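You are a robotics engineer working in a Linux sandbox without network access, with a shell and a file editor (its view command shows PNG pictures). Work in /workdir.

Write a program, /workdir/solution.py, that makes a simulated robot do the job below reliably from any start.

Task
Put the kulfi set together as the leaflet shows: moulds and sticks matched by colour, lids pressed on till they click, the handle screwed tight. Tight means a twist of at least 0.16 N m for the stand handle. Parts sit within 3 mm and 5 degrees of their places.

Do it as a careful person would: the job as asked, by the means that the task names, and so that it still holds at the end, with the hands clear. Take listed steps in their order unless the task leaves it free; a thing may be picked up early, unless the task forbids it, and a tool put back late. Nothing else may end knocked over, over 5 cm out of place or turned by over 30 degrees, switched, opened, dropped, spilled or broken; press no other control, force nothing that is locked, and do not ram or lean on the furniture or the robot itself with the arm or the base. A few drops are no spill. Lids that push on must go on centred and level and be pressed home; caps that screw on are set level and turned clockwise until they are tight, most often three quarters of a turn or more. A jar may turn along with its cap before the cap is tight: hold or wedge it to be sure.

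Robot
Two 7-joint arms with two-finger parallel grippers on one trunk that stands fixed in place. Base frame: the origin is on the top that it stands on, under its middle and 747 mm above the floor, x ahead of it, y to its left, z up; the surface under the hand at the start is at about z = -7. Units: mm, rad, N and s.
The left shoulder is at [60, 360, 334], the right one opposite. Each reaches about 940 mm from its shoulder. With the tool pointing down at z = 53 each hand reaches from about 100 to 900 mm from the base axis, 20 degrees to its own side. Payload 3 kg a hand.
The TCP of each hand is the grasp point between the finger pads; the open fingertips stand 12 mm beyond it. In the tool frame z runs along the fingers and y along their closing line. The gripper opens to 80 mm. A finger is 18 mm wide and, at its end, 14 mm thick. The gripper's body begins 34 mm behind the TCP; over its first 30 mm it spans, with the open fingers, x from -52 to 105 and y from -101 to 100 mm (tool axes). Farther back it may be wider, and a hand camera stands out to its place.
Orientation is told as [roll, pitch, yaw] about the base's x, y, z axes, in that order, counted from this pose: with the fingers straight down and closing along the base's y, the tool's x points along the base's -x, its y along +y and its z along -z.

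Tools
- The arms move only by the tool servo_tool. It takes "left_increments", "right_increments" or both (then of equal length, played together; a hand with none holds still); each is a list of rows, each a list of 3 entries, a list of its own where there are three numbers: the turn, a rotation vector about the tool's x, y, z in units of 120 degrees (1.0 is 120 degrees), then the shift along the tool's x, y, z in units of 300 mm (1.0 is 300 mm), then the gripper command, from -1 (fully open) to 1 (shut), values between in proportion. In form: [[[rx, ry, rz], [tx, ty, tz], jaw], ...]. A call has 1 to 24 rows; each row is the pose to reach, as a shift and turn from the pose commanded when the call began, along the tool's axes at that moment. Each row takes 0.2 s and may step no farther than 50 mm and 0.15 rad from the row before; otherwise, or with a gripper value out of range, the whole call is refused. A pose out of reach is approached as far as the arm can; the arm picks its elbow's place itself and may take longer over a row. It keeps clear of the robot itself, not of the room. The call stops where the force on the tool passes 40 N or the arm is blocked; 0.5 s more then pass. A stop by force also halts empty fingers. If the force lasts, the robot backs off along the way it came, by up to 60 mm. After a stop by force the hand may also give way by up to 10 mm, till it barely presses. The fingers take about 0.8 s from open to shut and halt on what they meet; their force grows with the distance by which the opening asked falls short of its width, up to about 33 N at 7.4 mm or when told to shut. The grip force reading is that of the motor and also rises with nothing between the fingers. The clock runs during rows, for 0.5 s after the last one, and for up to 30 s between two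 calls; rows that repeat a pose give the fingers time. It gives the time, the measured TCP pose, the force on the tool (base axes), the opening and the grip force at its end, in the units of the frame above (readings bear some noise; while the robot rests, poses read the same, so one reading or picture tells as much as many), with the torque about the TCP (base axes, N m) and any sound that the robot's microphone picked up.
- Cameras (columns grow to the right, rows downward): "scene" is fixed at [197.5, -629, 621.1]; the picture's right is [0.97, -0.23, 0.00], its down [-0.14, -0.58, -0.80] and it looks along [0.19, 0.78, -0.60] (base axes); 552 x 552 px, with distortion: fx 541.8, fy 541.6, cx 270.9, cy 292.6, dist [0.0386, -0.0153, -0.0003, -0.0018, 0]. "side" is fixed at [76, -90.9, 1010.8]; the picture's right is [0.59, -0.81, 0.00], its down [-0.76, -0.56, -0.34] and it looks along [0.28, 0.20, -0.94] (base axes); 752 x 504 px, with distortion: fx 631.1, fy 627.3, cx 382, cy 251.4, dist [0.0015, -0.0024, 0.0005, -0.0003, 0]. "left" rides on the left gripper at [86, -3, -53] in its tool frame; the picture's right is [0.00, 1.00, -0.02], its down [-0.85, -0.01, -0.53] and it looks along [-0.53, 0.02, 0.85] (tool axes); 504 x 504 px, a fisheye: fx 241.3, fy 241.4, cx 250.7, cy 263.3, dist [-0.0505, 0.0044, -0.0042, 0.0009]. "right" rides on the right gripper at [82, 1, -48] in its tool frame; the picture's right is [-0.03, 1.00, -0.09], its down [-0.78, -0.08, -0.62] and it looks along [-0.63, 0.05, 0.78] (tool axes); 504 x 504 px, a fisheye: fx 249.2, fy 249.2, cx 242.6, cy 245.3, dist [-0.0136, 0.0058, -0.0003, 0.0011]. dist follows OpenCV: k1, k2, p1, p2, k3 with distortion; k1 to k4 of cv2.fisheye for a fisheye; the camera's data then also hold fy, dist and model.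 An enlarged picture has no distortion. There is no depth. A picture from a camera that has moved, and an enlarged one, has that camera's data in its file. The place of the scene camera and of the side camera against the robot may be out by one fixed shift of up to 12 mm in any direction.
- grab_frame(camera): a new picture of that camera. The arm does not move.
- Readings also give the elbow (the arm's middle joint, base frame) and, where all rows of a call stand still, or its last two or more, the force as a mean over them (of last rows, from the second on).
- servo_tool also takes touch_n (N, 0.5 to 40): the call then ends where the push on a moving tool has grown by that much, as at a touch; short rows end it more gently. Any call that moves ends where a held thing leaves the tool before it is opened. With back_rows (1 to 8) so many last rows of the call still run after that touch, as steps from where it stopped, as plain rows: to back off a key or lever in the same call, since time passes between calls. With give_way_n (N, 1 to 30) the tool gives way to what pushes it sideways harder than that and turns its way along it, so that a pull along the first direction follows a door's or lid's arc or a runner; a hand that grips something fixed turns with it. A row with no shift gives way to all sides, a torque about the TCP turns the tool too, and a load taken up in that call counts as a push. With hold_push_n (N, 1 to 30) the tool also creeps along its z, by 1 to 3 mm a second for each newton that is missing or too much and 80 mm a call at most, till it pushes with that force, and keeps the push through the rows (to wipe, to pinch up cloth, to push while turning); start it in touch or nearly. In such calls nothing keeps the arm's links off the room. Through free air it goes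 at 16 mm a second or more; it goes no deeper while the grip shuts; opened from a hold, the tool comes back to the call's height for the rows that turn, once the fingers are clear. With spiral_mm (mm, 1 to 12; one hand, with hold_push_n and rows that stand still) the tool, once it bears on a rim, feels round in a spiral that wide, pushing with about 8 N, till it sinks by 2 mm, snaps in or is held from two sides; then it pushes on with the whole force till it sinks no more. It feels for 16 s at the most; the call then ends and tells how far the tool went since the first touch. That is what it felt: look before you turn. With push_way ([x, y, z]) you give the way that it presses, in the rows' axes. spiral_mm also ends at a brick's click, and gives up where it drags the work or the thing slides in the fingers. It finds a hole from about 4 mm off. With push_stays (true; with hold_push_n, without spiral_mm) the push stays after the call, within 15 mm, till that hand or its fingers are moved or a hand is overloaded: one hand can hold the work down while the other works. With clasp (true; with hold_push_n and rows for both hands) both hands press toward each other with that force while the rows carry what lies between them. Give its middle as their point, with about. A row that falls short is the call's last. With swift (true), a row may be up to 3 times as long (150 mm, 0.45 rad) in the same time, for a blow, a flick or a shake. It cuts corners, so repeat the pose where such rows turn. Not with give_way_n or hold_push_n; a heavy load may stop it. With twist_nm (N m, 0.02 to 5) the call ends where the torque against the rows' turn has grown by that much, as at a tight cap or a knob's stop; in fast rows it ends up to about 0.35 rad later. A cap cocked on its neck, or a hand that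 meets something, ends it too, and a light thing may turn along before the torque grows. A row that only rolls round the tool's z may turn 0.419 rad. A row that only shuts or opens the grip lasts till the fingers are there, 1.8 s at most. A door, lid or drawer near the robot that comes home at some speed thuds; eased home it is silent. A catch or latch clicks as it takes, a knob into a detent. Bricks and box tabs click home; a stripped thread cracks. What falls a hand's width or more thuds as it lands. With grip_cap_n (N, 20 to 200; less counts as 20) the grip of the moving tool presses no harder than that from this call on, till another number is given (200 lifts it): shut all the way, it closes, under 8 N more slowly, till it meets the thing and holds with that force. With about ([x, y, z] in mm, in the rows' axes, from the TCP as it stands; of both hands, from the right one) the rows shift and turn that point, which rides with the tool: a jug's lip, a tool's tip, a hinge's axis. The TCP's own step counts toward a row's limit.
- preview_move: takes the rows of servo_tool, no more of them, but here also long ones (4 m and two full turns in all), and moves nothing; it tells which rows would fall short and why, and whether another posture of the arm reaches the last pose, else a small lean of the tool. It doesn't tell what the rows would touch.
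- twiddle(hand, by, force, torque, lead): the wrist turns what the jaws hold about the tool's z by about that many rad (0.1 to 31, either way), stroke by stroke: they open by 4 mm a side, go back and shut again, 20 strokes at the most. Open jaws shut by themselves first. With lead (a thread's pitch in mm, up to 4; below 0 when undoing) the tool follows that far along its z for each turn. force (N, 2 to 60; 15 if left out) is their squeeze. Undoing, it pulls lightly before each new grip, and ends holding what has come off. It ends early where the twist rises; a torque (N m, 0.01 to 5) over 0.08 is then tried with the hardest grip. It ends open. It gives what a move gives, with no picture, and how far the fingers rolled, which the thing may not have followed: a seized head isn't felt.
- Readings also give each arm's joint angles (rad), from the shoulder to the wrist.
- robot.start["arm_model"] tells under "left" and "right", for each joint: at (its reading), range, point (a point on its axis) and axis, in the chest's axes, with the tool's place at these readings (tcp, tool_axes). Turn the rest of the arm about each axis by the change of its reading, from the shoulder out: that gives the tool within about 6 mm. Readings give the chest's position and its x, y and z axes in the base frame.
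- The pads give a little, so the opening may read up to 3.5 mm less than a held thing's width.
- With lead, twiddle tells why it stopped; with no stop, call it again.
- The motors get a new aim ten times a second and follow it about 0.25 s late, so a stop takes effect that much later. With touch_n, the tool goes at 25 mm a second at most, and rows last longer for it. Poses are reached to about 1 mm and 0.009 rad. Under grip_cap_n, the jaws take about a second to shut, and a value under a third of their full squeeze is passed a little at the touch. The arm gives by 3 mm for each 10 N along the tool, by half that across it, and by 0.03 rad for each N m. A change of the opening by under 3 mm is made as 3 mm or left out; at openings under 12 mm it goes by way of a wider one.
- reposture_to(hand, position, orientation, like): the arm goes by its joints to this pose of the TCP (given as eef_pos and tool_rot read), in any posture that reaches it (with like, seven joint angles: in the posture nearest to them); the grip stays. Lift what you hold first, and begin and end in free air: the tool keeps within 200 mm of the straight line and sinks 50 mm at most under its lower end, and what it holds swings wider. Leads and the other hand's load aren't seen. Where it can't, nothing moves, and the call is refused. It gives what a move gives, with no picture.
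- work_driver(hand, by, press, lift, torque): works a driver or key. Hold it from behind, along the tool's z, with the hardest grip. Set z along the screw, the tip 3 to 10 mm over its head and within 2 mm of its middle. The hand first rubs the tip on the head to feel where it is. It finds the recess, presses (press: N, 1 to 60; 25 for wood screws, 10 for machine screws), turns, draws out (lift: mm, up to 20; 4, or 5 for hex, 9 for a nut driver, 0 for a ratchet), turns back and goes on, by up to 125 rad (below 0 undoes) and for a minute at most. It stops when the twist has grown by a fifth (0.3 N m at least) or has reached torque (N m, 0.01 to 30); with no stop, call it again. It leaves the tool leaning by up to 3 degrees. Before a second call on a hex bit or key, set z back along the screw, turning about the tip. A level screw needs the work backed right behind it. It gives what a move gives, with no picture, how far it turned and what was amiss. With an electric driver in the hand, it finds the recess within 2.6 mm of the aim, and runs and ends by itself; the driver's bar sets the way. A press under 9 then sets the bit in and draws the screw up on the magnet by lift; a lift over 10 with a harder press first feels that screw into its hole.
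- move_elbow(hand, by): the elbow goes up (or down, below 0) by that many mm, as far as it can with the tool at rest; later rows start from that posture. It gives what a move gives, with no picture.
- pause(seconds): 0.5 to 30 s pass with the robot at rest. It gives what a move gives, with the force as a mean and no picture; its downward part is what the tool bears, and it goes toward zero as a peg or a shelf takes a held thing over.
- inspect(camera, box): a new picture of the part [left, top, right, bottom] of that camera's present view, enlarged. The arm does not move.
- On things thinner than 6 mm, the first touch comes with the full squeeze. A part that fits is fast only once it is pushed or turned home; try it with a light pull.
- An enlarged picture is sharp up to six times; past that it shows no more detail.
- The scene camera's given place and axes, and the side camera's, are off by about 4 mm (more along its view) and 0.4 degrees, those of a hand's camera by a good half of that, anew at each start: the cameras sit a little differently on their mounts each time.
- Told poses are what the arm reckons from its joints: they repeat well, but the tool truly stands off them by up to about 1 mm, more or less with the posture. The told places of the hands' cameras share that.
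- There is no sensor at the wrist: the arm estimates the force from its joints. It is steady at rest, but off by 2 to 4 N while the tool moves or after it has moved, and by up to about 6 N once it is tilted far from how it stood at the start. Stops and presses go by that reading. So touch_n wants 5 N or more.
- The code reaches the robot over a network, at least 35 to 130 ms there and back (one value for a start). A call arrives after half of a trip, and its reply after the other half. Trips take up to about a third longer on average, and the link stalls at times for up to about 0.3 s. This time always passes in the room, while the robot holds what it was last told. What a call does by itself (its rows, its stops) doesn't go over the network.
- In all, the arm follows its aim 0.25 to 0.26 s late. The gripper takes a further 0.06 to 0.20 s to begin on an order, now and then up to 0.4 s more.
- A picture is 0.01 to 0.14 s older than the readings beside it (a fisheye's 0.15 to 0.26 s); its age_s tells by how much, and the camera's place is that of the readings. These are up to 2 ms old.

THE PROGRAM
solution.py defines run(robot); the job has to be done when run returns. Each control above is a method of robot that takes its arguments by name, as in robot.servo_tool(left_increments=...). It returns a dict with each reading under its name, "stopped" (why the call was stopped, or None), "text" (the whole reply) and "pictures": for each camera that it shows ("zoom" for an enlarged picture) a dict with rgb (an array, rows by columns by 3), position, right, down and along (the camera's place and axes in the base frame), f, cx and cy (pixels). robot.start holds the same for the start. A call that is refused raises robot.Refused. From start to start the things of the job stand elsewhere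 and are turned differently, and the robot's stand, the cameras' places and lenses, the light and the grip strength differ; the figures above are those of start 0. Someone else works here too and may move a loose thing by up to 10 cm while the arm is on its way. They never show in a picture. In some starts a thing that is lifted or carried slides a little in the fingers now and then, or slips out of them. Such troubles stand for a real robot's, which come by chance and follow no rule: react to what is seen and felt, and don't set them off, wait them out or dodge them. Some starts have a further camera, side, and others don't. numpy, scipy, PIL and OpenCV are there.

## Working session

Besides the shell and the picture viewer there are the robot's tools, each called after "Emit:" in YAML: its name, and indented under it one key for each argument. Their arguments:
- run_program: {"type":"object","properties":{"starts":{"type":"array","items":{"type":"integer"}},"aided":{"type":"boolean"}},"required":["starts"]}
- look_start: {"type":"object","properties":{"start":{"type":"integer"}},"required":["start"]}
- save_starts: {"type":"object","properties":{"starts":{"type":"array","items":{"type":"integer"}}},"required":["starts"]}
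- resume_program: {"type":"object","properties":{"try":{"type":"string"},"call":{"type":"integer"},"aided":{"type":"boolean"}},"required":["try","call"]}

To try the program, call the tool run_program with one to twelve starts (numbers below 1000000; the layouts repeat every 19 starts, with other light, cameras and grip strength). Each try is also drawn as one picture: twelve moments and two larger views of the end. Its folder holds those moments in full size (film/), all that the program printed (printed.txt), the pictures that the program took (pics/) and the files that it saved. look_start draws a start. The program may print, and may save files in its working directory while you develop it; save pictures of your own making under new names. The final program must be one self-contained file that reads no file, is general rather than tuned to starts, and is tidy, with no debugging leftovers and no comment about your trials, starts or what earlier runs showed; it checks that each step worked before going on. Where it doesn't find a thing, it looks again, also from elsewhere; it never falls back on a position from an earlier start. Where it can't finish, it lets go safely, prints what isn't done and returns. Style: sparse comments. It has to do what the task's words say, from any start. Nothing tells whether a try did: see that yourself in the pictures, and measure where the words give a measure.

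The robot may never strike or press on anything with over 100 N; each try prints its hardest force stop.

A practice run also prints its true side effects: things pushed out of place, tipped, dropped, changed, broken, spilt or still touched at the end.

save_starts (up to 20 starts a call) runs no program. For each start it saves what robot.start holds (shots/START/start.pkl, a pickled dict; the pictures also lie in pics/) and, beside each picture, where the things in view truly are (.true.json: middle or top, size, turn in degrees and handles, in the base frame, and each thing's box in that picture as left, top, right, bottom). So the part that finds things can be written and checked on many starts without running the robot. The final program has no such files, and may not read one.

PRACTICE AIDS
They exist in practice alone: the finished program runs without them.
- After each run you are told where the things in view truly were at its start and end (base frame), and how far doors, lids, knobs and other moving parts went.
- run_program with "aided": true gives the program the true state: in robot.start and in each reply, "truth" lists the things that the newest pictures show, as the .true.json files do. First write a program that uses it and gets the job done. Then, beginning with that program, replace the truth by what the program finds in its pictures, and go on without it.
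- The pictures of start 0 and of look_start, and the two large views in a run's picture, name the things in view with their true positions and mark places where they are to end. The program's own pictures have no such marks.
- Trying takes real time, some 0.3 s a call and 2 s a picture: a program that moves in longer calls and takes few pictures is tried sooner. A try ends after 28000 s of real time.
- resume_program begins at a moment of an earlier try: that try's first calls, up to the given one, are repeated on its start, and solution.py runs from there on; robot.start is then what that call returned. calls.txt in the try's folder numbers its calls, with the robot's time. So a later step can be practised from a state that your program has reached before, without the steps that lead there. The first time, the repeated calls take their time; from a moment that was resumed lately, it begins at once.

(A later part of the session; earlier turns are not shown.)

```bash
cd /workdir && cat dev/a_geom.py dev/b_vision.py
```

```text
"""Assembles the kulfi set in the leaflet's order: handle, moulds, lids, sticks.

The hand cameras find the parts by colour and refine them by fitting their outlines.
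Lengths are in mm. Part sizes are those of a stand 178 mm wide; the set's scale is measured.
"""
import copy
from collections import Counter, namedtuple
from contextlib import suppress
from functools import lru_cache
from itertools import product
from operator import itemgetter

import cv2
import numpy as np
from scipy.optimize import least_squares
from scipy.spatial.transform import Rotation

X, Y, UP = np.eye(3)
TOOL_DOWN = np.diag([-1.0, 1.0, -1.0])
RING_COLOURS = ("pink", "yellow", "green")
ORDER = ("handle", "mould", "lid", "stick")
HOSTS = {"lid": "mould", "stick": "lid"}

# Outer profiles as (radius, height), and further circles that show on a part.
PROFILES = {
    "handle": [(10.5, 0), (10.6, 14.9), (6.7, 22.0), (6.7, 61.2), (16.4, 70.7), (16.6, 87.8), (14.3, 91.8)],
    "mould": [(13.5, 0), (21.25, 81.65), (20.55, 82.2)],
    "lid": [(24.05, 0), (24.05, 10.45), (22.85, 11.65), (7.2, 11.9), (7.2, 16.9), (6.7, 17.4)],
    "stick": [(1.5, 0), (2.9, 2.7), (2.9, 75.3), (7.7, 75.35), (7.7, 78.3), (6.0, 80.3), (6.6, 109), (4.8, 114)],
    "socket": [(7.0, 0), (7.0, 33)],
    "post": [(7.8, 0), (7.8, 71.5), (3.8, 71.55), (3.8, 84)],
    "plate": [(89, 0), (89, 50.5)],
    "unknown": [(900, 0), (900, 135)],
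}
CIRCLES = {"mould": [(19.7, 82.2), (11.8, 0)], "lid": [(4.95, 17.4), (3.45, 15.9), (21.9, 0)]}
MOULD_FLOOR = (10.6, 1.5)
BORES = {"lid": 4.95}
RING_PITCH, RING_OUTER, RING_INNER, PLATE_HEIGHT = 61.5, 25.3, 18.5, 50.5
# Height of a part's foot above the table when it is home, and when it starts to go in.
SEAT_HEIGHT = {"handle": 71.5, "mould": 6.5, "lid": 80.6, "stick": 23.0}
ENTRY_HEIGHT = {"handle": 84.0, "mould": 50.5, "lid": 89.3, "stick": 98.0}
TRAY_FLOOR = 4.0
THREAD_LEAD, TIGHT_TORQUE = 1.25, 0.28
FINGERTIP, PAD_MIDDLE, PAD_HALF_WIDTH = 12.0, 3.3, 9.0
GRIPPER_IN_PICTURE = np.s_[470:495, 200:300]


class Trouble(Exception):
    """A step did not work; the scene has to be looked at again."""


def unit(v):
    return v / np.maximum(np.linalg.norm(v, axis=-1, keepdims=True), 1e-9)


def turn(vector):
    return Rotation.from_rotvec(vector).as_matrix()


def rotvec(matrix):
    return Rotation.from_matrix(matrix).as_rotvec()


def swing(a, b):
    """Rotation vector of the shortest turn from direction a to direction b."""
    normal = np.cross(a, b)
    sine = np.linalg.norm(normal)
    return (normal / sine if sine > 1e-6 else Y) * np.arctan2(sine, a @ b)


def heading(angle):
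    return np.stack([np.cos(angle), np.sin(angle), np.zeros_like(angle)], axis=-1)


def eased(count):
    share = np.linspace(0, 1, count + 1)[1:]
    return share ** 2 * (3 - 2 * share)


def tool_axes(yaw, pitch=0.0):
    return turn(UP * yaw) @ turn(Y * pitch) @ TOOL_DOWN


def circle(centre, axis, radius, count):
    """Points on a circle and the tangents there."""
    out = heading(np.linspace(0, 2 * np.pi, count, endpoint=False)) @ turn(swing(UP, axis)).T
    return centre + radius * out, np.cross(axis, out)


class Body:
    """A solid of revolution that stands on `foot` along `axis`."""

    def __init__(self, kind, colour, scale, foot, axis=UP):
        self.kind, self.colour, self.scale = kind, colour, scale
        self.foot, self.axis = np.array(foot, float), np.array(axis, float)
        self.radii, self.levels = scale * np.array(PROFILES[kind], float).T
        self.radius, self.height = self.radii.max(), self.levels[-1]

    def __str__(self):
        return f"{self.colour} {self.kind}"

    @property
    def centre(self):
        return self.foot + self.axis * self.height / 2

    @property
    def top(self):
        return self.foot + self.axis * self.height

    @property
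    def upright(self):
        return self.axis[2] > 0.99

    @property
    def tilt(self):
        return np.linalg.norm(swing(UP, self.axis))

    def at(self, foot, axis=UP):
        return Body(self.kind, self.colour, self.scale, foot, axis)

    def laid(self, ground, bearing):
        """The part lying on its side with its middle over `ground`."""
        slope = (self.radius - self.radii[0]) / max(self.levels[self.radii.argmax()], 1)
        along = heading(bearing)
        return self.at(ground + self.radii[0] * UP - along * self.height / 2, unit(along + slope * UP))

    def resembles(self, other):
        return (self.kind == other.kind and np.linalg.norm(self.centre - other.centre) < 9
                and self.axis @ other.axis > 0.94)

    def moved(self, shift, spin, pivot):
        rotation = turn(spin)
        return self.at(pivot + shift + rotation @ (self.foot - pivot), rotation @ self.axis)

    def contains(self, points, grow):
        offset = points - self.foot
        level = offset @ self.axis
        radius = np.sqrt(np.maximum((offset ** 2).sum(-1) - level ** 2, 0))
        return ((level > -grow) & (level < self.height + grow)
                & (radius < np.interp(level, self.levels, self.radii) + grow)
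                & (radius >= self.scale * BORES.get(self.kind, 0)))

    def overlaps(self, other):
        return other.contains(np.linspace(self.hull(), self.centre, 5), -2.5).any()

    def hull(self):
        around = circle(0, self.axis, self.radii[:, None, None], 12)[0]
        return (self.foot + self.levels[:, None, None] * self.axis + around).reshape(-1, 3)

    def solids(self):
        return [self]

    def outline(self, eye):
        """Points, tangents and colour names along the edges that may show from `eye`."""
        rings = list(zip(self.radii, self.levels)) + list(self.scale * np.array(CIRCLES.get(self.kind, [])))
        curves = [circle(self.foot + self.axis * z, self.axis, r, int(np.clip(3 * r, 12, 56))) for r, z in rings]
        eye_level = (eye - self.foot) @ self.axis
        if self.kind == "mould" and eye_level > self.height:
            radius, level = self.scale * np.array(MOULD_FLOOR)
            points, tangents = circle(self.foot + self.axis * level, self.axis, radius, 48)
            mouth = points + (eye - points) * (self.height - level) / (eye_level - level)
            seen = np.linalg.norm(mouth - self.top, axis=1) < 0.88 * self.radius
            curves.append((points[seen], tangents[seen]))
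        across = eye - self.foot - eye_level * self.axis
        front = unit(across)
        side = np.cross(self.axis, front)
        for r0, z0, r1, z1 in zip(self.radii, self.levels, self.radii[1:], self.levels[1:]):
            cosine = (r0 + (r1 - r0) / (z1 - z0) * (eye_level - z0)) / max(np.linalg.norm(across), 1e-6)
            if z1 - z0 < 3 or abs(cosine) > 0.98:
                continue
            share = np.linspace(0, 1, int((z1 - z0) / 2.5) + 3)[1:-1, None]
            for sign in (-1, 1):
                out = cosine * front + sign * np.sqrt(1 - cosine ** 2) * side
                line = (r1 - r0) * out + (z1 - z0) * self.axis
                points = self.foot + r0 * out + z0 * self.axis + share * line
                curves.append((points, np.tile(unit(line), (len(points), 1))))
        points, tangents = map(np.vstack, zip(*curves))
        return points, tangents, np.full(len(points), self.colour)


class Stand:
    """The stand with the parts that are home in it, kept as (kind, ring)."""

    def __init__(self, foot, yaw, scale, colours):
        self.foot, self.axes = np.array(foot, float), turn(UP * yaw)
        self.scale, self.colours = scale, colours
        self.radius = scale * PROFILES["plate"][0][0]
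        self.fitted = set()

    @property
    def centre(self):
        return self.point(None, PLATE_HEIGHT)

    @property
    def yaw(self):
        return np.arctan2(self.axes[1, 0], self.axes[0, 0])

    def point(self, ring, height):
        offset = 0 if ring is None else RING_PITCH * heading(ring * np.pi / 3)
        return self.foot + self.scale * self.axes @ (offset + height * UP)

    def ring_centres(self):
        return np.array([self.point(ring, PLATE_HEIGHT) for ring in range(6)])

    def seat(self, kind, ring):
        """The part as it is to sit."""
        colour = {"handle": "blue", "lid": "white"}.get(kind) or self.colours[ring]
        return Body(kind, colour, self.scale, self.point(ring, SEAT_HEIGHT[kind]))

    def ring_at(self, part):
        if part.kind != "handle":
            return int(np.linalg.norm(self.ring_centres() - part.foot, axis=1).argmin())

    def vacant(self, kind):
        return [ring for ring in ([None] if kind == "handle" else range(6)) if (kind, ring) not in self.fitted]

    def ready(self, kind):
        """The vacant places that can take such a part now."""
        return [ring for ring in self.vacant(kind) if kind not in HOSTS or (HOSTS[kind], ring) in self.fitted]

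    def moved(self, shift, spin, pivot):
        new = copy.copy(self)
        new.foot, new.axes = pivot + shift + turn(spin) @ (self.foot - pivot), turn(spin) @ self.axes
        return new

    def hull(self):
        return circle(self.centre, UP, self.scale * (RING_PITCH + RING_OUTER), 24)[0]

    def solids(self):
        frame = [Body(kind, "steel", self.scale, self.foot, self.axes[:, 2]) for kind in ("plate", "post")]
        return frame + [self.seat(kind, ring) for kind, ring in sorted(self.fitted)]

    def outline(self, eye):
        count = 32
        curves = [circle(centre, self.axes[:, 2], self.scale * radius, count)
                  for centre in self.ring_centres() for radius in (RING_OUTER, RING_INNER)]
        rings = (*map(np.vstack, zip(*curves)), np.repeat(self.colours, 2 * count))
        lids = [body.outline(eye) for body in self.solids() if body.kind == "lid"]
        return tuple(map(np.concatenate, zip(rings, *lids)))


def hand_boxes(opening):
    """Lower and upper corners of boxes round the pads, fingers and gripper body, in the tool frame."""
    half = opening / 2
    finger = [((-9, half, -7), (9, half + 15, 12)),
              ((-10, half + 9, -12), (10, half + 17, -7)),
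              ((-10, half + 9, -20), (10, half + 21, -12)),
              ((-11, half + 10, -34), (11, half + 26, -20))]
    boxes = []
    for (x0, y0, z0), (x1, y1, z1) in finger:
        boxes += [((x0, y0, z0), (x1, y1, z1)), ((x0, -y1, z0), (x1, -y0, z1))]
    boxes += [((-21, -102, -56), (21, 102, -34)), ((-27, -104, -80), (27, 104, -56)),
              ((-32, -104, -126), (32, 104, -80)), ((-52, -16, -82), (-27, 16, -43))]
    return np.array(boxes, float)


# Hue, its tolerance and the least saturation, after white balance.
HUES = {"pink": (340, 22, 0.17), "yellow": (46, 12, 0.3), "green": (128, 36, 0.17), "blue": (218, 16, 0.4)}
# Typical shifts and turns by which a camera's mount, and a told pose of the arm, are off.
MOUNT_ERROR = np.repeat([2.5, 0.006], 3)
POSE_ERROR = np.repeat([0.4, 0.0012], 3)


def sample(image, pixels):
    flat = pixels.reshape(-1, 2).astype(np.float32)
    grid = np.pad(flat, ((0, -len(flat) % 512), (0, 0))).reshape(-1, 512, 2)
    if not grid.size:
        return np.zeros(pixels.shape[:-1] + image.shape[2:], np.float32)
    values = cv2.remap(image, grid, None, cv2.INTER_LINEAR, borderMode=cv2.BORDER_REPLICATE)
    return values.reshape((-1,) + image.shape[2:])[:len(flat)].reshape(pixels.shape[:-1] + image.shape[2:])


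class Camera:
    """A lens, pinhole or fisheye, at a place. The columns of `axes` are right, down and along."""

    def __init__(self, picture, position, axes):
        self.position, self.axes = position, axes
        self.focal = np.array([picture["f"], picture.get("fy", picture["f"])], float)
        self.middle = np.array([picture["cx"], picture["cy"]], float)
        self.fisheye = picture["dist"] if picture.get("model") == "fisheye" else None
        self.size = np.array(picture["rgb"].shape[1::-1])

    def bend(self, angle):
        if self.fisheye is None:
            return np.tan(np.minimum(angle, 1.5))
        return angle * np.polyval(np.r_[self.fisheye[::-1], 1], angle ** 2)

    def project(self, points):
        local = (points - self.position) @ self.axes
        radius = np.maximum(np.hypot(local[..., 0], local[..., 1]), 1e-9)
        gain = self.bend(np.arctan2(radius, local[..., 2])) / radius
        return self.middle + self.focal * local[..., :2] * gain[..., None]

    def rays(self, pixels):
        flat = (pixels - self.middle) / self.focal
        angles = np.linspace(0, 1.5, 600)
        angle = np.interp(np.linalg.norm(flat, axis=-1), self.bend(angles), angles)[..., None]
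        return np.concatenate([unit(flat) * np.sin(angle), np.cos(angle)], axis=-1) @ self.axes.T


class View(Camera):
    """A hand camera's picture. `grey` is the colour that white has in it."""

    def __init__(self, picture, position, axes, tool, opening, grey):
        super().__init__(picture, position, axes)
        self.tool, self.opening = tool, opening
        raw = picture["rgb"].astype(np.float32)
        self.rgb = cv2.GaussianBlur(raw * (grey.mean() / grey).astype(np.float32), (0, 0), 0.8)
        self.hsv = cv2.cvtColor(self.rgb, cv2.COLOR_RGB2HSV)
        self.free = self.free_pixels(raw)

    def free_pixels(self, raw):
        """1 where the picture shows anything, 0 along its dark border."""
        _, patches = cv2.connectedComponents((cv2.blur(raw.max(2), (5, 5)) < 6).astype(np.uint8))
        corners = patches[[0, 0, -1, -1], [0, -1, 0, -1]]
        lit = (~np.isin(patches, corners[corners > 0])).astype(np.uint8)
        return cv2.erode(lit, np.ones((9, 9)), borderValue=0).astype(np.float32)

    def behind_hand(self, points):
        place, axes = self.tool
        eye = (self.position - place) @ axes
        way = (points - self.position) @ axes + 1e-9
        hidden = np.zeros(points.shape[:-1], bool)
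        for low, high in hand_boxes(self.opening):
            a, b = (low - 1.2 - eye) / way, (high + 1.2 - eye) / way
            enter, leave = np.minimum(a, b).max(-1), np.maximum(a, b).min(-1)
            hidden |= (enter < leave) & (enter < 1) & (leave > 0)
        return hidden

    def mask_hand(self, held=()):
        """Takes the hand and what it holds out of `free`, for pictures of things that all lie beyond them."""
        pixels = np.stack(np.meshgrid(*[np.arange(1.5, n, 4) for n in self.size]), axis=-1)
        hand = self.behind_hand(self.position + 300 * self.rays(pixels)).astype(np.uint8)
        for part in held:
            cv2.fillConvexPoly(hand, cv2.convexHull((self.project(part.hull()) / 4).astype(np.int32)), 1)
        hand = cv2.resize(cv2.dilate(hand, np.ones((3, 3))), self.free.shape[::-1])
        self.free = self.free * (1 - hand)

    def unsquashed(self, share):
        """The view in which a part looks round that the fingers press to this share of its width."""
        place, closing = self.tool[0], self.tool[1][:, 1]
        warp = np.eye(3) - (1 - share) * np.outer(closing, closing)
        view = copy.copy(self)
        view.position = place + np.linalg.solve(warp, self.position - place)
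< truncated lines 345-440 >
....argmax(1)
            weighted = slopes.T * trust[rows, best] / (3 * fine) ** 2
            state = np.linalg.solve(weighted @ slopes + np.eye(len(moves)), weighted @ offsets[rows, best])
    miss = np.abs(offsets - (slopes @ state)[:, None])
    return placed(), float(((miss < 2 * fine) & (weights > 0.25)).any(1).mean())


def fit_held(view, part, squash, slack):
    """Fits a part that is between the fingers, which may press it to a share of its width."""
    place, axes = view.tool
    moves = freedom(slack * np.array([1, 0.3, 1.5]), slack * np.array([0.012, 0.025, 0.012]), axes)
    return fit_outline([view.unsquashed(squash)], part, moves, pivot=place + PAD_MIDDLE * axes[:, 2])


def search_held(view, part, squash):
    """Finds a held part that may have slid out along its axis and swung round between the fingers."""
    place, axes = view.tool
    guesses = [part.moved(-slide * part.axis, 0 * UP, place).moved(0, angle * axes[:, 1], place)
               for angle in np.arange(-0.8, 0.9, 0.16) for slide in np.arange(0, part.height / 3, 8)]
    for count, slack in ((6, 3.5), (3, 3.5), (1, 1.5)):
        fits = sorted((fit_held(view, guess, squash, slack) for guess in guesses), key=lambda fit: -fit[1])[:count]
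        guesses = [fit[0] for fit in fits]
    return fits[0]


def ground_grid(bounds, step, height):
    xs, ys = (np.arange(low, high, step) for low, high in bounds)
    return np.stack(np.meshgrid(xs, ys, [height], indexing="ij"), axis=-1)[:, :, 0]


def search_stand(view, bounds, known=None):
    """The likeliest place in one picture of the six coloured rings, or of the lids that cover them."""
    step, pad = 2.5, 32
    table, scale = (known.foot[2], known.scale) if known else (-5.0, 1.04)
    grid = ground_grid(bounds, step, table + scale * PLATE_HEIGHT)
    pixels = view.project(grid)
    radius = step * np.hypot(*np.mgrid[-14:15, -14:15]) / scale
    band, around = (radius > RING_INNER - 1) & (radius < RING_OUTER + 1), (radius > 29) & (radius < 33)
    bare = around if known and known.fitted else around | (radius < 13)

    def vote(image, inside, outside):
        return np.pad(cv2.filter2D(image, -1, (inside / inside.sum() - outside / outside.sum()).astype(np.float32)), pad)

    votes = {colour: vote(sample(view.mask(colour) * view.free, pixels), band, bare) for colour in RING_COLOURS}
    votes[None] = np.max(list(votes.values()), axis=0)
    colours = [None] * 6
    if known:
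        colours = ["white" if ("lid", ring) in known.fitted else colour for ring, colour in enumerate(known.colours)]
        tops = view.project(grid + scale * (SEAT_HEIGHT["lid"] + 11 - PLATE_HEIGHT) * UP)
        votes["white"] = vote(np.log(sample(view.rgb, tops).min(2) + 10), radius < 22, around).clip(0, 1)
    yaws = known.yaw + np.radians(np.arange(-88, 89, 4)) if known else np.radians(np.arange(0, 60, 3))
    rows, columns = grid.shape[:2]
    best = (-np.inf,)
    for size in (scale,) if known else scale * np.arange(0.88, 1.13, 0.04):
        for yaw in yaws:
            cells = pad + np.rint(size * RING_PITCH / step * heading(yaw + np.arange(6) * np.pi / 3)).astype(int)
            total = sum(votes[c][i:i + rows, j:j + columns] for c, (i, j, _) in zip(colours, cells))
            if total.max() > best[0]:
                best = total.max(), np.unravel_index(total.argmax(), total.shape), cells, yaw, size
    _, (row, column), cells, yaw, size = best
    if not known:
        colours = [max(RING_COLOURS, key=lambda c: votes[c][row + i, column + j]) for i, j, _ in cells]
    stand = Stand(grid[row, column] - size * PLATE_HEIGHT * UP, yaw, size, colours)
    if known:
        stand.fitted = known.fitted
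    return stand


def colour_match(views, stand):
    """How much of each ring shows in its colour. Under their lids, the rings differ in nothing else."""
    rings = [circle(centre, UP, stand.scale * (RING_INNER + RING_OUTER) / 2, 24)[0] for centre in stand.ring_centres()]
    return sum(sample(view.mask(colour) * view.free, view.project(ring)).mean()
               for view in views for ring, colour in zip(rings, stand.colours))


class PartSearch:
    """Scores poses of one sort of part against several pictures. `model` stands on the table."""

    HEAD_FROM = {"stick": 75.32, "handle": 68}
    LEAST_SATURATION = {"yellow": 0.58, "pink": 0.27, "green": 0.28}

    def __init__(self, views, model, blockers):
        self.views, self.model, self.blockers = views, model, blockers
        head = model.levels >= model.scale * self.HEAD_FROM.get(model.kind, 0)
        self.radii, self.levels = model.radii[head], model.levels[head]
        self.middle = (self.levels[0] + self.levels[-1]) / 2
        self.maps = [self.prepare(view) for view in views]

    def prepare(self, view):
        """Maps of the part's colour, of its contrast, of the pixels that count and of where its head could be."""
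        pixel = view.pixel_size(view.position + view.axes[:, 2] * (view.position - self.model.foot)[2])
        fill = contrast = view.mask(self.model.colour, self.LEAST_SATURATION.get(self.model.colour, 0))
        if self.model.colour == "white":
            contrast = np.log(view.rgb.min(2) + 10) / 0.3
            around = cv2.morphologyEx(contrast, cv2.MORPH_OPEN, np.ones((int(70 / pixel) | 1,) * 2))
            fill = cv2.morphologyEx(fill * (contrast > around + 0.5), cv2.MORPH_CLOSE, np.ones((int(7 / pixel) | 1,) * 2))
        free = view.free.copy()
        for body in self.blockers:
            if body.colour == self.model.colour:
                cv2.fillConvexPoly(free, cv2.convexHull(np.rint(view.project(body.hull())).astype(np.int32)), 0)
        width = max(int(self.radii.max() / pixel), 1)
        return fill, contrast, free, cv2.blur(fill * free, (width, width))

    def unblocked(self, view, heads):
        clear = sample(view.free, view.project(heads)) > 0.5
        for body in self.blockers:
            clear &= view.passes(heads, body, 0.0, np.arange(5, 200, 8.0))
        return clear

    def coloured(self, heads):
        """Those places at which most of the pictures show the part's colour."""
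        hits = np.array([sample(maps[3], view.project(heads)) > 0.6 for view, maps in zip(self.views, self.maps)])
        heads, hits = heads[hits.sum(0) >= 2], hits[:, hits.sum(0) >= 2]
        misses = ~hits & np.array([self.unblocked(view, heads) for view in self.views])
        return heads[hits.sum(0) >= misses.sum(0) - 1]

    def score(self, heads, axes):
        angles = np.linspace(0, 2 * np.pi, 14, endpoint=False)[:, None]
        first = 0.35 if self.model.kind == "stick" else 0.1
        spine = np.linspace(first, 0.95, 10)[:, None] * self.model.height - self.middle
        scores = []
        for view, (fill, contrast, free, _) in zip(self.views, self.maps):
            way = unit(heads - view.position)
            side = unit(np.cross(way, axes + 1e-4))
            out = np.cos(angles) * side[:, None] + np.sin(angles) * np.cross(way, side)[:, None]
            along = (out * axes[:, None]).sum(-1, keepdims=True)
            flat = out - along * axes[:, None]
            extreme = (along * self.levels + np.linalg.norm(flat, axis=-1, keepdims=True) * self.radii).argmax(-1)
            rim = (heads[:, None] + (self.levels[extreme] - self.middle)[..., None] * axes[:, None]
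                   + self.radii[extreme][..., None] * unit(flat))
            inner = view.project(rim - 1.5 * out + 2.5 * unit(heads[:, None] - rim))
            outer = view.project(rim + 3.5 * out)
            core = view.project(heads[:, None] + spine * axes[:, None])
            if self.model.kind == "lid":
                core = view.project(0.6 * rim + 0.4 * heads[:, None])
            edge = sample(fill, inner) * np.clip(sample(contrast, inner) - sample(contrast, outer), 0, 1)
            free_edge, free_core = sample(free, outer), sample(view.free, core)
            value = (0.6 * (edge * free_edge).sum(1) / (free_edge.sum(1) + 1e-3)
                     + 0.4 * (sample(fill, core) * free_core).sum(1) / (free_core.sum(1) + 1e-3))
            scores.append(np.where((free_edge.mean(1) > 0.7) & self.unblocked(view, heads), value, -1))
        scores = -np.sort(-np.array(scores), axis=0)[:3]
        weights = (scores >= 0) * np.array([1, 1, 0.5])[:len(scores), None]
        return (scores * weights).sum(0) / np.maximum(weights.sum(0), 1.7)

    def standing(self, bounds):
        """Best places, as (score, body), for the part upright on a tray."""
        heads = self.coloured(ground_grid(bounds, 4, self.model.foot[2] + TRAY_FLOOR + self.middle).reshape(-1, 3))
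        scores, found = self.score(heads, np.tile(UP, (len(heads), 1))), []
        nudges = ground_grid([(-3, 4)] * 2, 1, 0).reshape(-1, 3)
        while scores.max(initial=0) > 0.35 and len(found) < 12:
            near = heads[scores.argmax()] + nudges
            values = self.score(near, np.tile(UP, (len(near), 1)))
            best = near[values >= values.max() - 0.02].mean(0)
            found.append((values.max(), self.model.at(best - self.middle * UP)))
            scores[np.linalg.norm(heads - best, axis=1) < max(self.radii.max(), 14)] = 0
        return found

    def tumbled(self, bounds):
        """Best poses, as (score, body), for the part lying any way on the table or on other things."""
        table, random = self.model.foot[2], np.random.default_rng(0)
        heads = self.coloured(np.vstack([ground_grid(bounds, 5, table + z).reshape(-1, 3) for z in range(8, 140, 5)]))
        raised = np.linalg.norm((heads - self.model.foot)[:, :2], axis=1) < 135
        heads = heads[(raised | (heads[:, 2] < table + 65))
                      & ~np.any([body.contains(heads, 0) for body in self.blockers], axis=0)]
        if not len(heads):
            return []

        def rate(poses):
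            places, axes = poses[:, :3], unit(poses[:, 3:])
            lowest = (places[:, 2:] + (self.model.levels - self.middle) * axes[:, 2:]
                      - self.model.radii * np.hypot(axes[:, :1], axes[:, 1:2])).min(1)
            return self.score(places, axes) - np.interp(lowest - table, [-30, -1, 5, 15], [1, 0, 0, 0.05])

        poses = np.c_[heads[random.integers(len(heads), size=8000)], 30 * unit(random.normal(size=(8000, 3)))]
        scores, seeds = rate(poses), []
        for _ in range(30):
            seeds.append(poses[scores.argmax()])
            scores[np.linalg.norm(poses - seeds[-1], axis=1) < 20] = -1
        seeds = np.array(seeds)
        for width in (5, 4, 3, 2, 1.5, 1):
            poses = seeds[:, None] + width * random.normal(size=(len(seeds), 60, 6)) * (np.arange(60) > 0)[:, None]
            scores = rate(poses.reshape(-1, 6)).reshape(len(seeds), -1)
            seeds = poses[np.arange(len(seeds)), scores.argmax(1)]
        found = []
        for row in np.argsort(-scores.max(1)):
            axis = unit(seeds[row, 3:])
            part = self.model.at(seeds[row, :3] - self.middle * axis, axis)
            if not any(part.resembles(other) for _, other in found):
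                found.append((scores[row].max(), part))
        return found[:6]

    def refined(self, options):
        """The options with their outlines fitted, scored also by that fit."""
        fits = [fit_outline(self.views, part, freedom([2.5] * 3, [0.07] * 3), self.blockers) for _, part in options]
        return [((score + quality) / 2, part) for (score, _), (part, quality) in zip(options, fits)]


def find_parts(views, wanted, stand, bounds, mistakes):
    """The loose parts, the clearest first, so that the rest is searched for behind them.

    Gives those that stand on a tray and those that seem to have fallen.
    """
    missing, standing, fallen = Counter(wanted), [], []
    for least in (0.85, 0.6):
        for kind, colour in +missing:
            search = PartSearch(views, Body(kind, colour, stand.scale, stand.foot), stand.solids() + standing + fallen)
            options = [(score, part, standing) for score, part in search.standing(bounds)
                       if np.linalg.norm(part.foot - stand.foot) > stand.radius]
            if least < 0.85:
                seats = [(0.7, search.model.at(stand.seat(kind, ring).foot)) for ring in stand.ready(kind)]
                options += [(score - 0.1, part, fallen) for score, part in search.refined(search.tumbled(bounds) + seats)]
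            options = [(score - 0.15 * sum(map(part.resembles, mistakes)), part, group) for score, part, group in options]
            for score, part, group in sorted(options, key=lambda option: -option[0]):
                if score >= least and missing[kind, colour] and not any(map(part.overlaps, standing + fallen)):
                    group.append(part)
                    missing[kind, colour] -= 1
    return standing, fallen


def adjust(stand, sightings):
    """Fits the stand and both cameras' errors to sightings (camera, view, ring centres as seen)."""

    def model(state):
        return Stand(stand.foot + state[:3], stand.yaw + state[3] / 100, stand.scale + state[4] / 100, stand.colours)

    def misses(state):
        centres, rows = model(state).ring_centres(), [state[:5] / 30, state[5:]]
        errors = state[5:].reshape(-1, 6)
        for (camera, view, seen), wobble in zip(sightings, errors[2:]):
            error = errors[camera] * MOUNT_ERROR + wobble * POSE_ERROR
            rays = unit(((centres - view.position) @ view.axes - error[:3]) @ turn(error[3:]))
            rows.append((rays - unit((seen - view.position) @ view.axes)).ravel() / 0.0006)
        return np.concatenate(rows)

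    state = least_squares(misses, np.zeros(17 + 6 * len(sightings)), loss="soft_l1", f_scale=2).x
    return model(state), state[5:17].reshape(2, 6) * MOUNT_ERROR


def roughness(views, grid, radius):
    """For each point of a 2 mm grid on the table, the strongest edge near it in the view that shows the fewest."""
    disc = cv2.getStructuringElement(cv2.MORPH_ELLIPSE, (int(radius) | 1,) * 2)
    least = np.full(grid.shape[:2], np.inf)
    for view in views:
        pixels = view.project(grid)
        ground = cv2.GaussianBlur(np.log(sample(view.rgb, pixels) + 25), (0, 0), 1)
        edge = np.hypot(*np.gradient(ground, axis=(0, 1))).max(2)
        edge[(sample(view.free, pixels) < 1) | (unit(view.position - grid)[..., 2] < 0.7)] = 1
        least = np.minimum(least, cv2.dilate(edge, disc))
    return least


def leaflet_foot(views, stand):
    """The least x of the leaflet, whose foot is the first long straight edge behind the stand."""
    x, y, z = stand.foot
    grid = ground_grid(((x + stand.radius, x + 400), (y - 90, y + 90)), 2, z)
    rough = roughness(views, grid, 3) > 0.04
    columns = np.arange(rough.shape[1])
    for row in range(10, len(rough) - 10):
        for slope in np.arange(-0.2, 0.21, 0.02):
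            if rough[row + np.rint(slope * (columns - columns.mean())).astype(int), columns].mean() > 0.9:
                return grid[row, 0, 0] - 150 * abs(slope)
    return 0.0
```

```bash
cd /workdir && sed -n 82,190p dev/b_vision.py
```

```text
    def unsquashed(self, share):
        """The view in which a part looks round that the fingers press to this share of its width."""
        place, closing = self.tool[0], self.tool[1][:, 1]
        warp = np.eye(3) - (1 - share) * np.outer(closing, closing)
        view = copy.copy(self)
        view.position = place + np.linalg.solve(warp, self.position - place)
        view.axes, view.opening = warp @ self.axes, self.opening / share
        return view

    def mask(self, colour, least=0.0, slack=1.0):
        hue, saturation, value = cv2.split(self.hsv)
        if colour == "white":
            return ((saturation < 0.16 * slack) & (value > 40)).astype(np.float32)
        middle, width, floor = HUES[colour]
        near = np.abs((hue - middle + 180) % 360 - 180) < width * slack
        return (near & (saturation > max(floor, least) / slack) & (saturation * value > 5)).astype(np.float32)

    def shows(self, points, own, blockers):
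        shown = (sample(self.free, self.project(points)) > 0.99) & ~self.behind_hand(points)
        steps = np.r_[0.4, 0.8, 1.3, np.arange(2, 12), np.arange(12, 200, 2.5)]
        for body in own:
            shown &= self.passes(points, body, -0.12, steps) | body.contains(points, -0.8)
        for body in blockers:
            shown &= self.passes(points, body, 0.0, steps)
        return shown

    def passes(self, points, body, grow, steps):
        """Whether the line of sight to each point misses the body."""
        way = unit(self.position - points)
        clear = np.linalg.norm(np.cross(body.centre - points, way), axis=1) > np.hypot(body.radius, body.height / 2)
        rows = np.flatnonzero(~clear)
        steps = np.minimum(steps, np.linalg.norm(self.position - points[rows], axis=1)[:, None])
        clear[rows] = ~body.contains(points[rows, None] + steps[..., None] * way[rows, None], grow).any(1)
        return clear

    def edges(self, thing, blockers, reach):
        """The strongest edges across the outline: its points and normals, their offsets in mm and weights."""
        points, tangents, colours = thing.outline(self.position)
        keep = self.shows(points, thing.solids(), blockers)
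        points, tangents, colours = points[keep], tangents[keep], colours[keep]
        normals = unit(np.cross(tangents, points - self.position))
        pixel = self.pixel_size(thing.centre)
        step = pixel / 2
        offsets = np.arange(-reach - 3 * pixel, reach + 3 * pixel, step)
        lines = points[:, None] + normals[:, None] * offsets[:, None]
        strips = [self.project(lines + tangents[:, None] * pixel * k) for k in (0, -1.5, 1.5)]
        profile = np.mean([sample(self.rgb, strip) for strip in strips], axis=0)
        slope = np.linalg.norm(profile[:, 2:] - profile[:, :-2], axis=-1)
        before, here, after = slope[:, :-2], slope[:, 1:-1], slope[:, 2:]
        place = offsets[2:-2] + step * np.clip((after - before) / (2 * (2 * here - before - after) + 1e-6), -1, 1)
        tinted = np.zeros(profile.shape[:2], np.float32)
        for colour in set(colours):
            near = cv2.dilate(self.mask(colour, slack=1.3), np.ones((5, 5)))
            tinted[colours == colour] = sample(near * self.free, strips[0][colours == colour])
        weight = np.maximum(here - 0.8, 0)
        weight = weight / (weight + 3) * ((here >= before) & (here > after)) * tinted[:, 2:-2]
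        best = np.argsort(-weight, axis=1)[:, :6]
        return points, normals, np.take_along_axis(place, best, 1), np.take_along_axis(weight, best, 1)

    def pixel_size(self, point):
        across = unit(np.cross(point - self.position, self.axes[:, 1]))
        return 1 / np.linalg.norm(self.project(point + across) - self.project(point))


def freedom(shift, spin, axes=np.eye(3)):
    """Typical errors along and about three axes, as rows of (shift, turn)."""
    rows = np.zeros((6, 6))
    rows[:3, :3], rows[3:, 3:] = (axes * shift).T, (axes * spin).T
    return rows[np.r_[shift, spin] > 0]


def fit_outline(views, thing, moves, blockers=(), pivot=None):
    """Moves `thing` until its outline lies on the pictures' edges. Also gives the share that does."""
    pivot = thing.centre if pivot is None else pivot
    fine = max(0.15 if len(views) == 1 else 0.3, 0.7 * min(view.pixel_size(thing.centre) for view in views))
    spread = np.linalg.norm(moves[:, :3], axis=1).max() + 50 * np.linalg.norm(moves[:, 3:], axis=1).max()
    random = np.random.default_rng(0)
    state = np.zeros(len(moves))

    def placed():
        twist = state @ moves
        return thing.moved(twist[:3], twist[3:], pivot)

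    for reach in (min(2.5 * spread, 14) + 1, 3.0, 1.2):
        edges = [view.edges(placed(), blockers, reach) for view in views]
        points, normals, offsets, weights = map(np.vstack, zip(*edges))
        if len(points) < 25:
            return thing, 0.0
        slopes = np.c_[normals, np.cross(points - pivot, normals)] @ moves.T
        offsets = offsets + (slopes @ state)[:, None]
        if reach > 3:
            pool = state[None]
            for width, blur in ((1.2, spread / 4), (0.35, spread / 8), (0.12, spread / 16)):
                tries = pool[random.integers(len(pool), size=700)] + width * random.normal(size=(700, len(moves)))
                miss = (offsets - (tries @ slopes.T)[..., None]).astype(np.float32) / max(blur, 2 * fine)
                score = (weights / (1 + miss ** 2)).max(-1).mean(-1) - 0.002 * (tries ** 2).sum(1)
                pool = tries[np.argsort(-score)[:20]]
            state = pool[0]
        for blur in np.array([3, 3, 2, 2, 1.5, 1.2, 1.2]) * fine:
            miss = offsets - (slopes @ state)[:, None]
            trust = weights * np.exp(-0.5 * (miss / blur) ** 2)
            rows, best = np.arange(len(points)), trust.argmax(1)
            weighted = slopes.T * trust[rows, best] / (3 * fine) ** 2
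            state = np.linalg.solve(weighted @ slopes + np.eye(len(moves)), weighted @ offsets[rows, best])
    miss = np.abs(offsets - (slopes @ state)[:, None])
    return placed(), float(((miss < 2 * fine) & (weights > 0.25)).any(1).mean())
```

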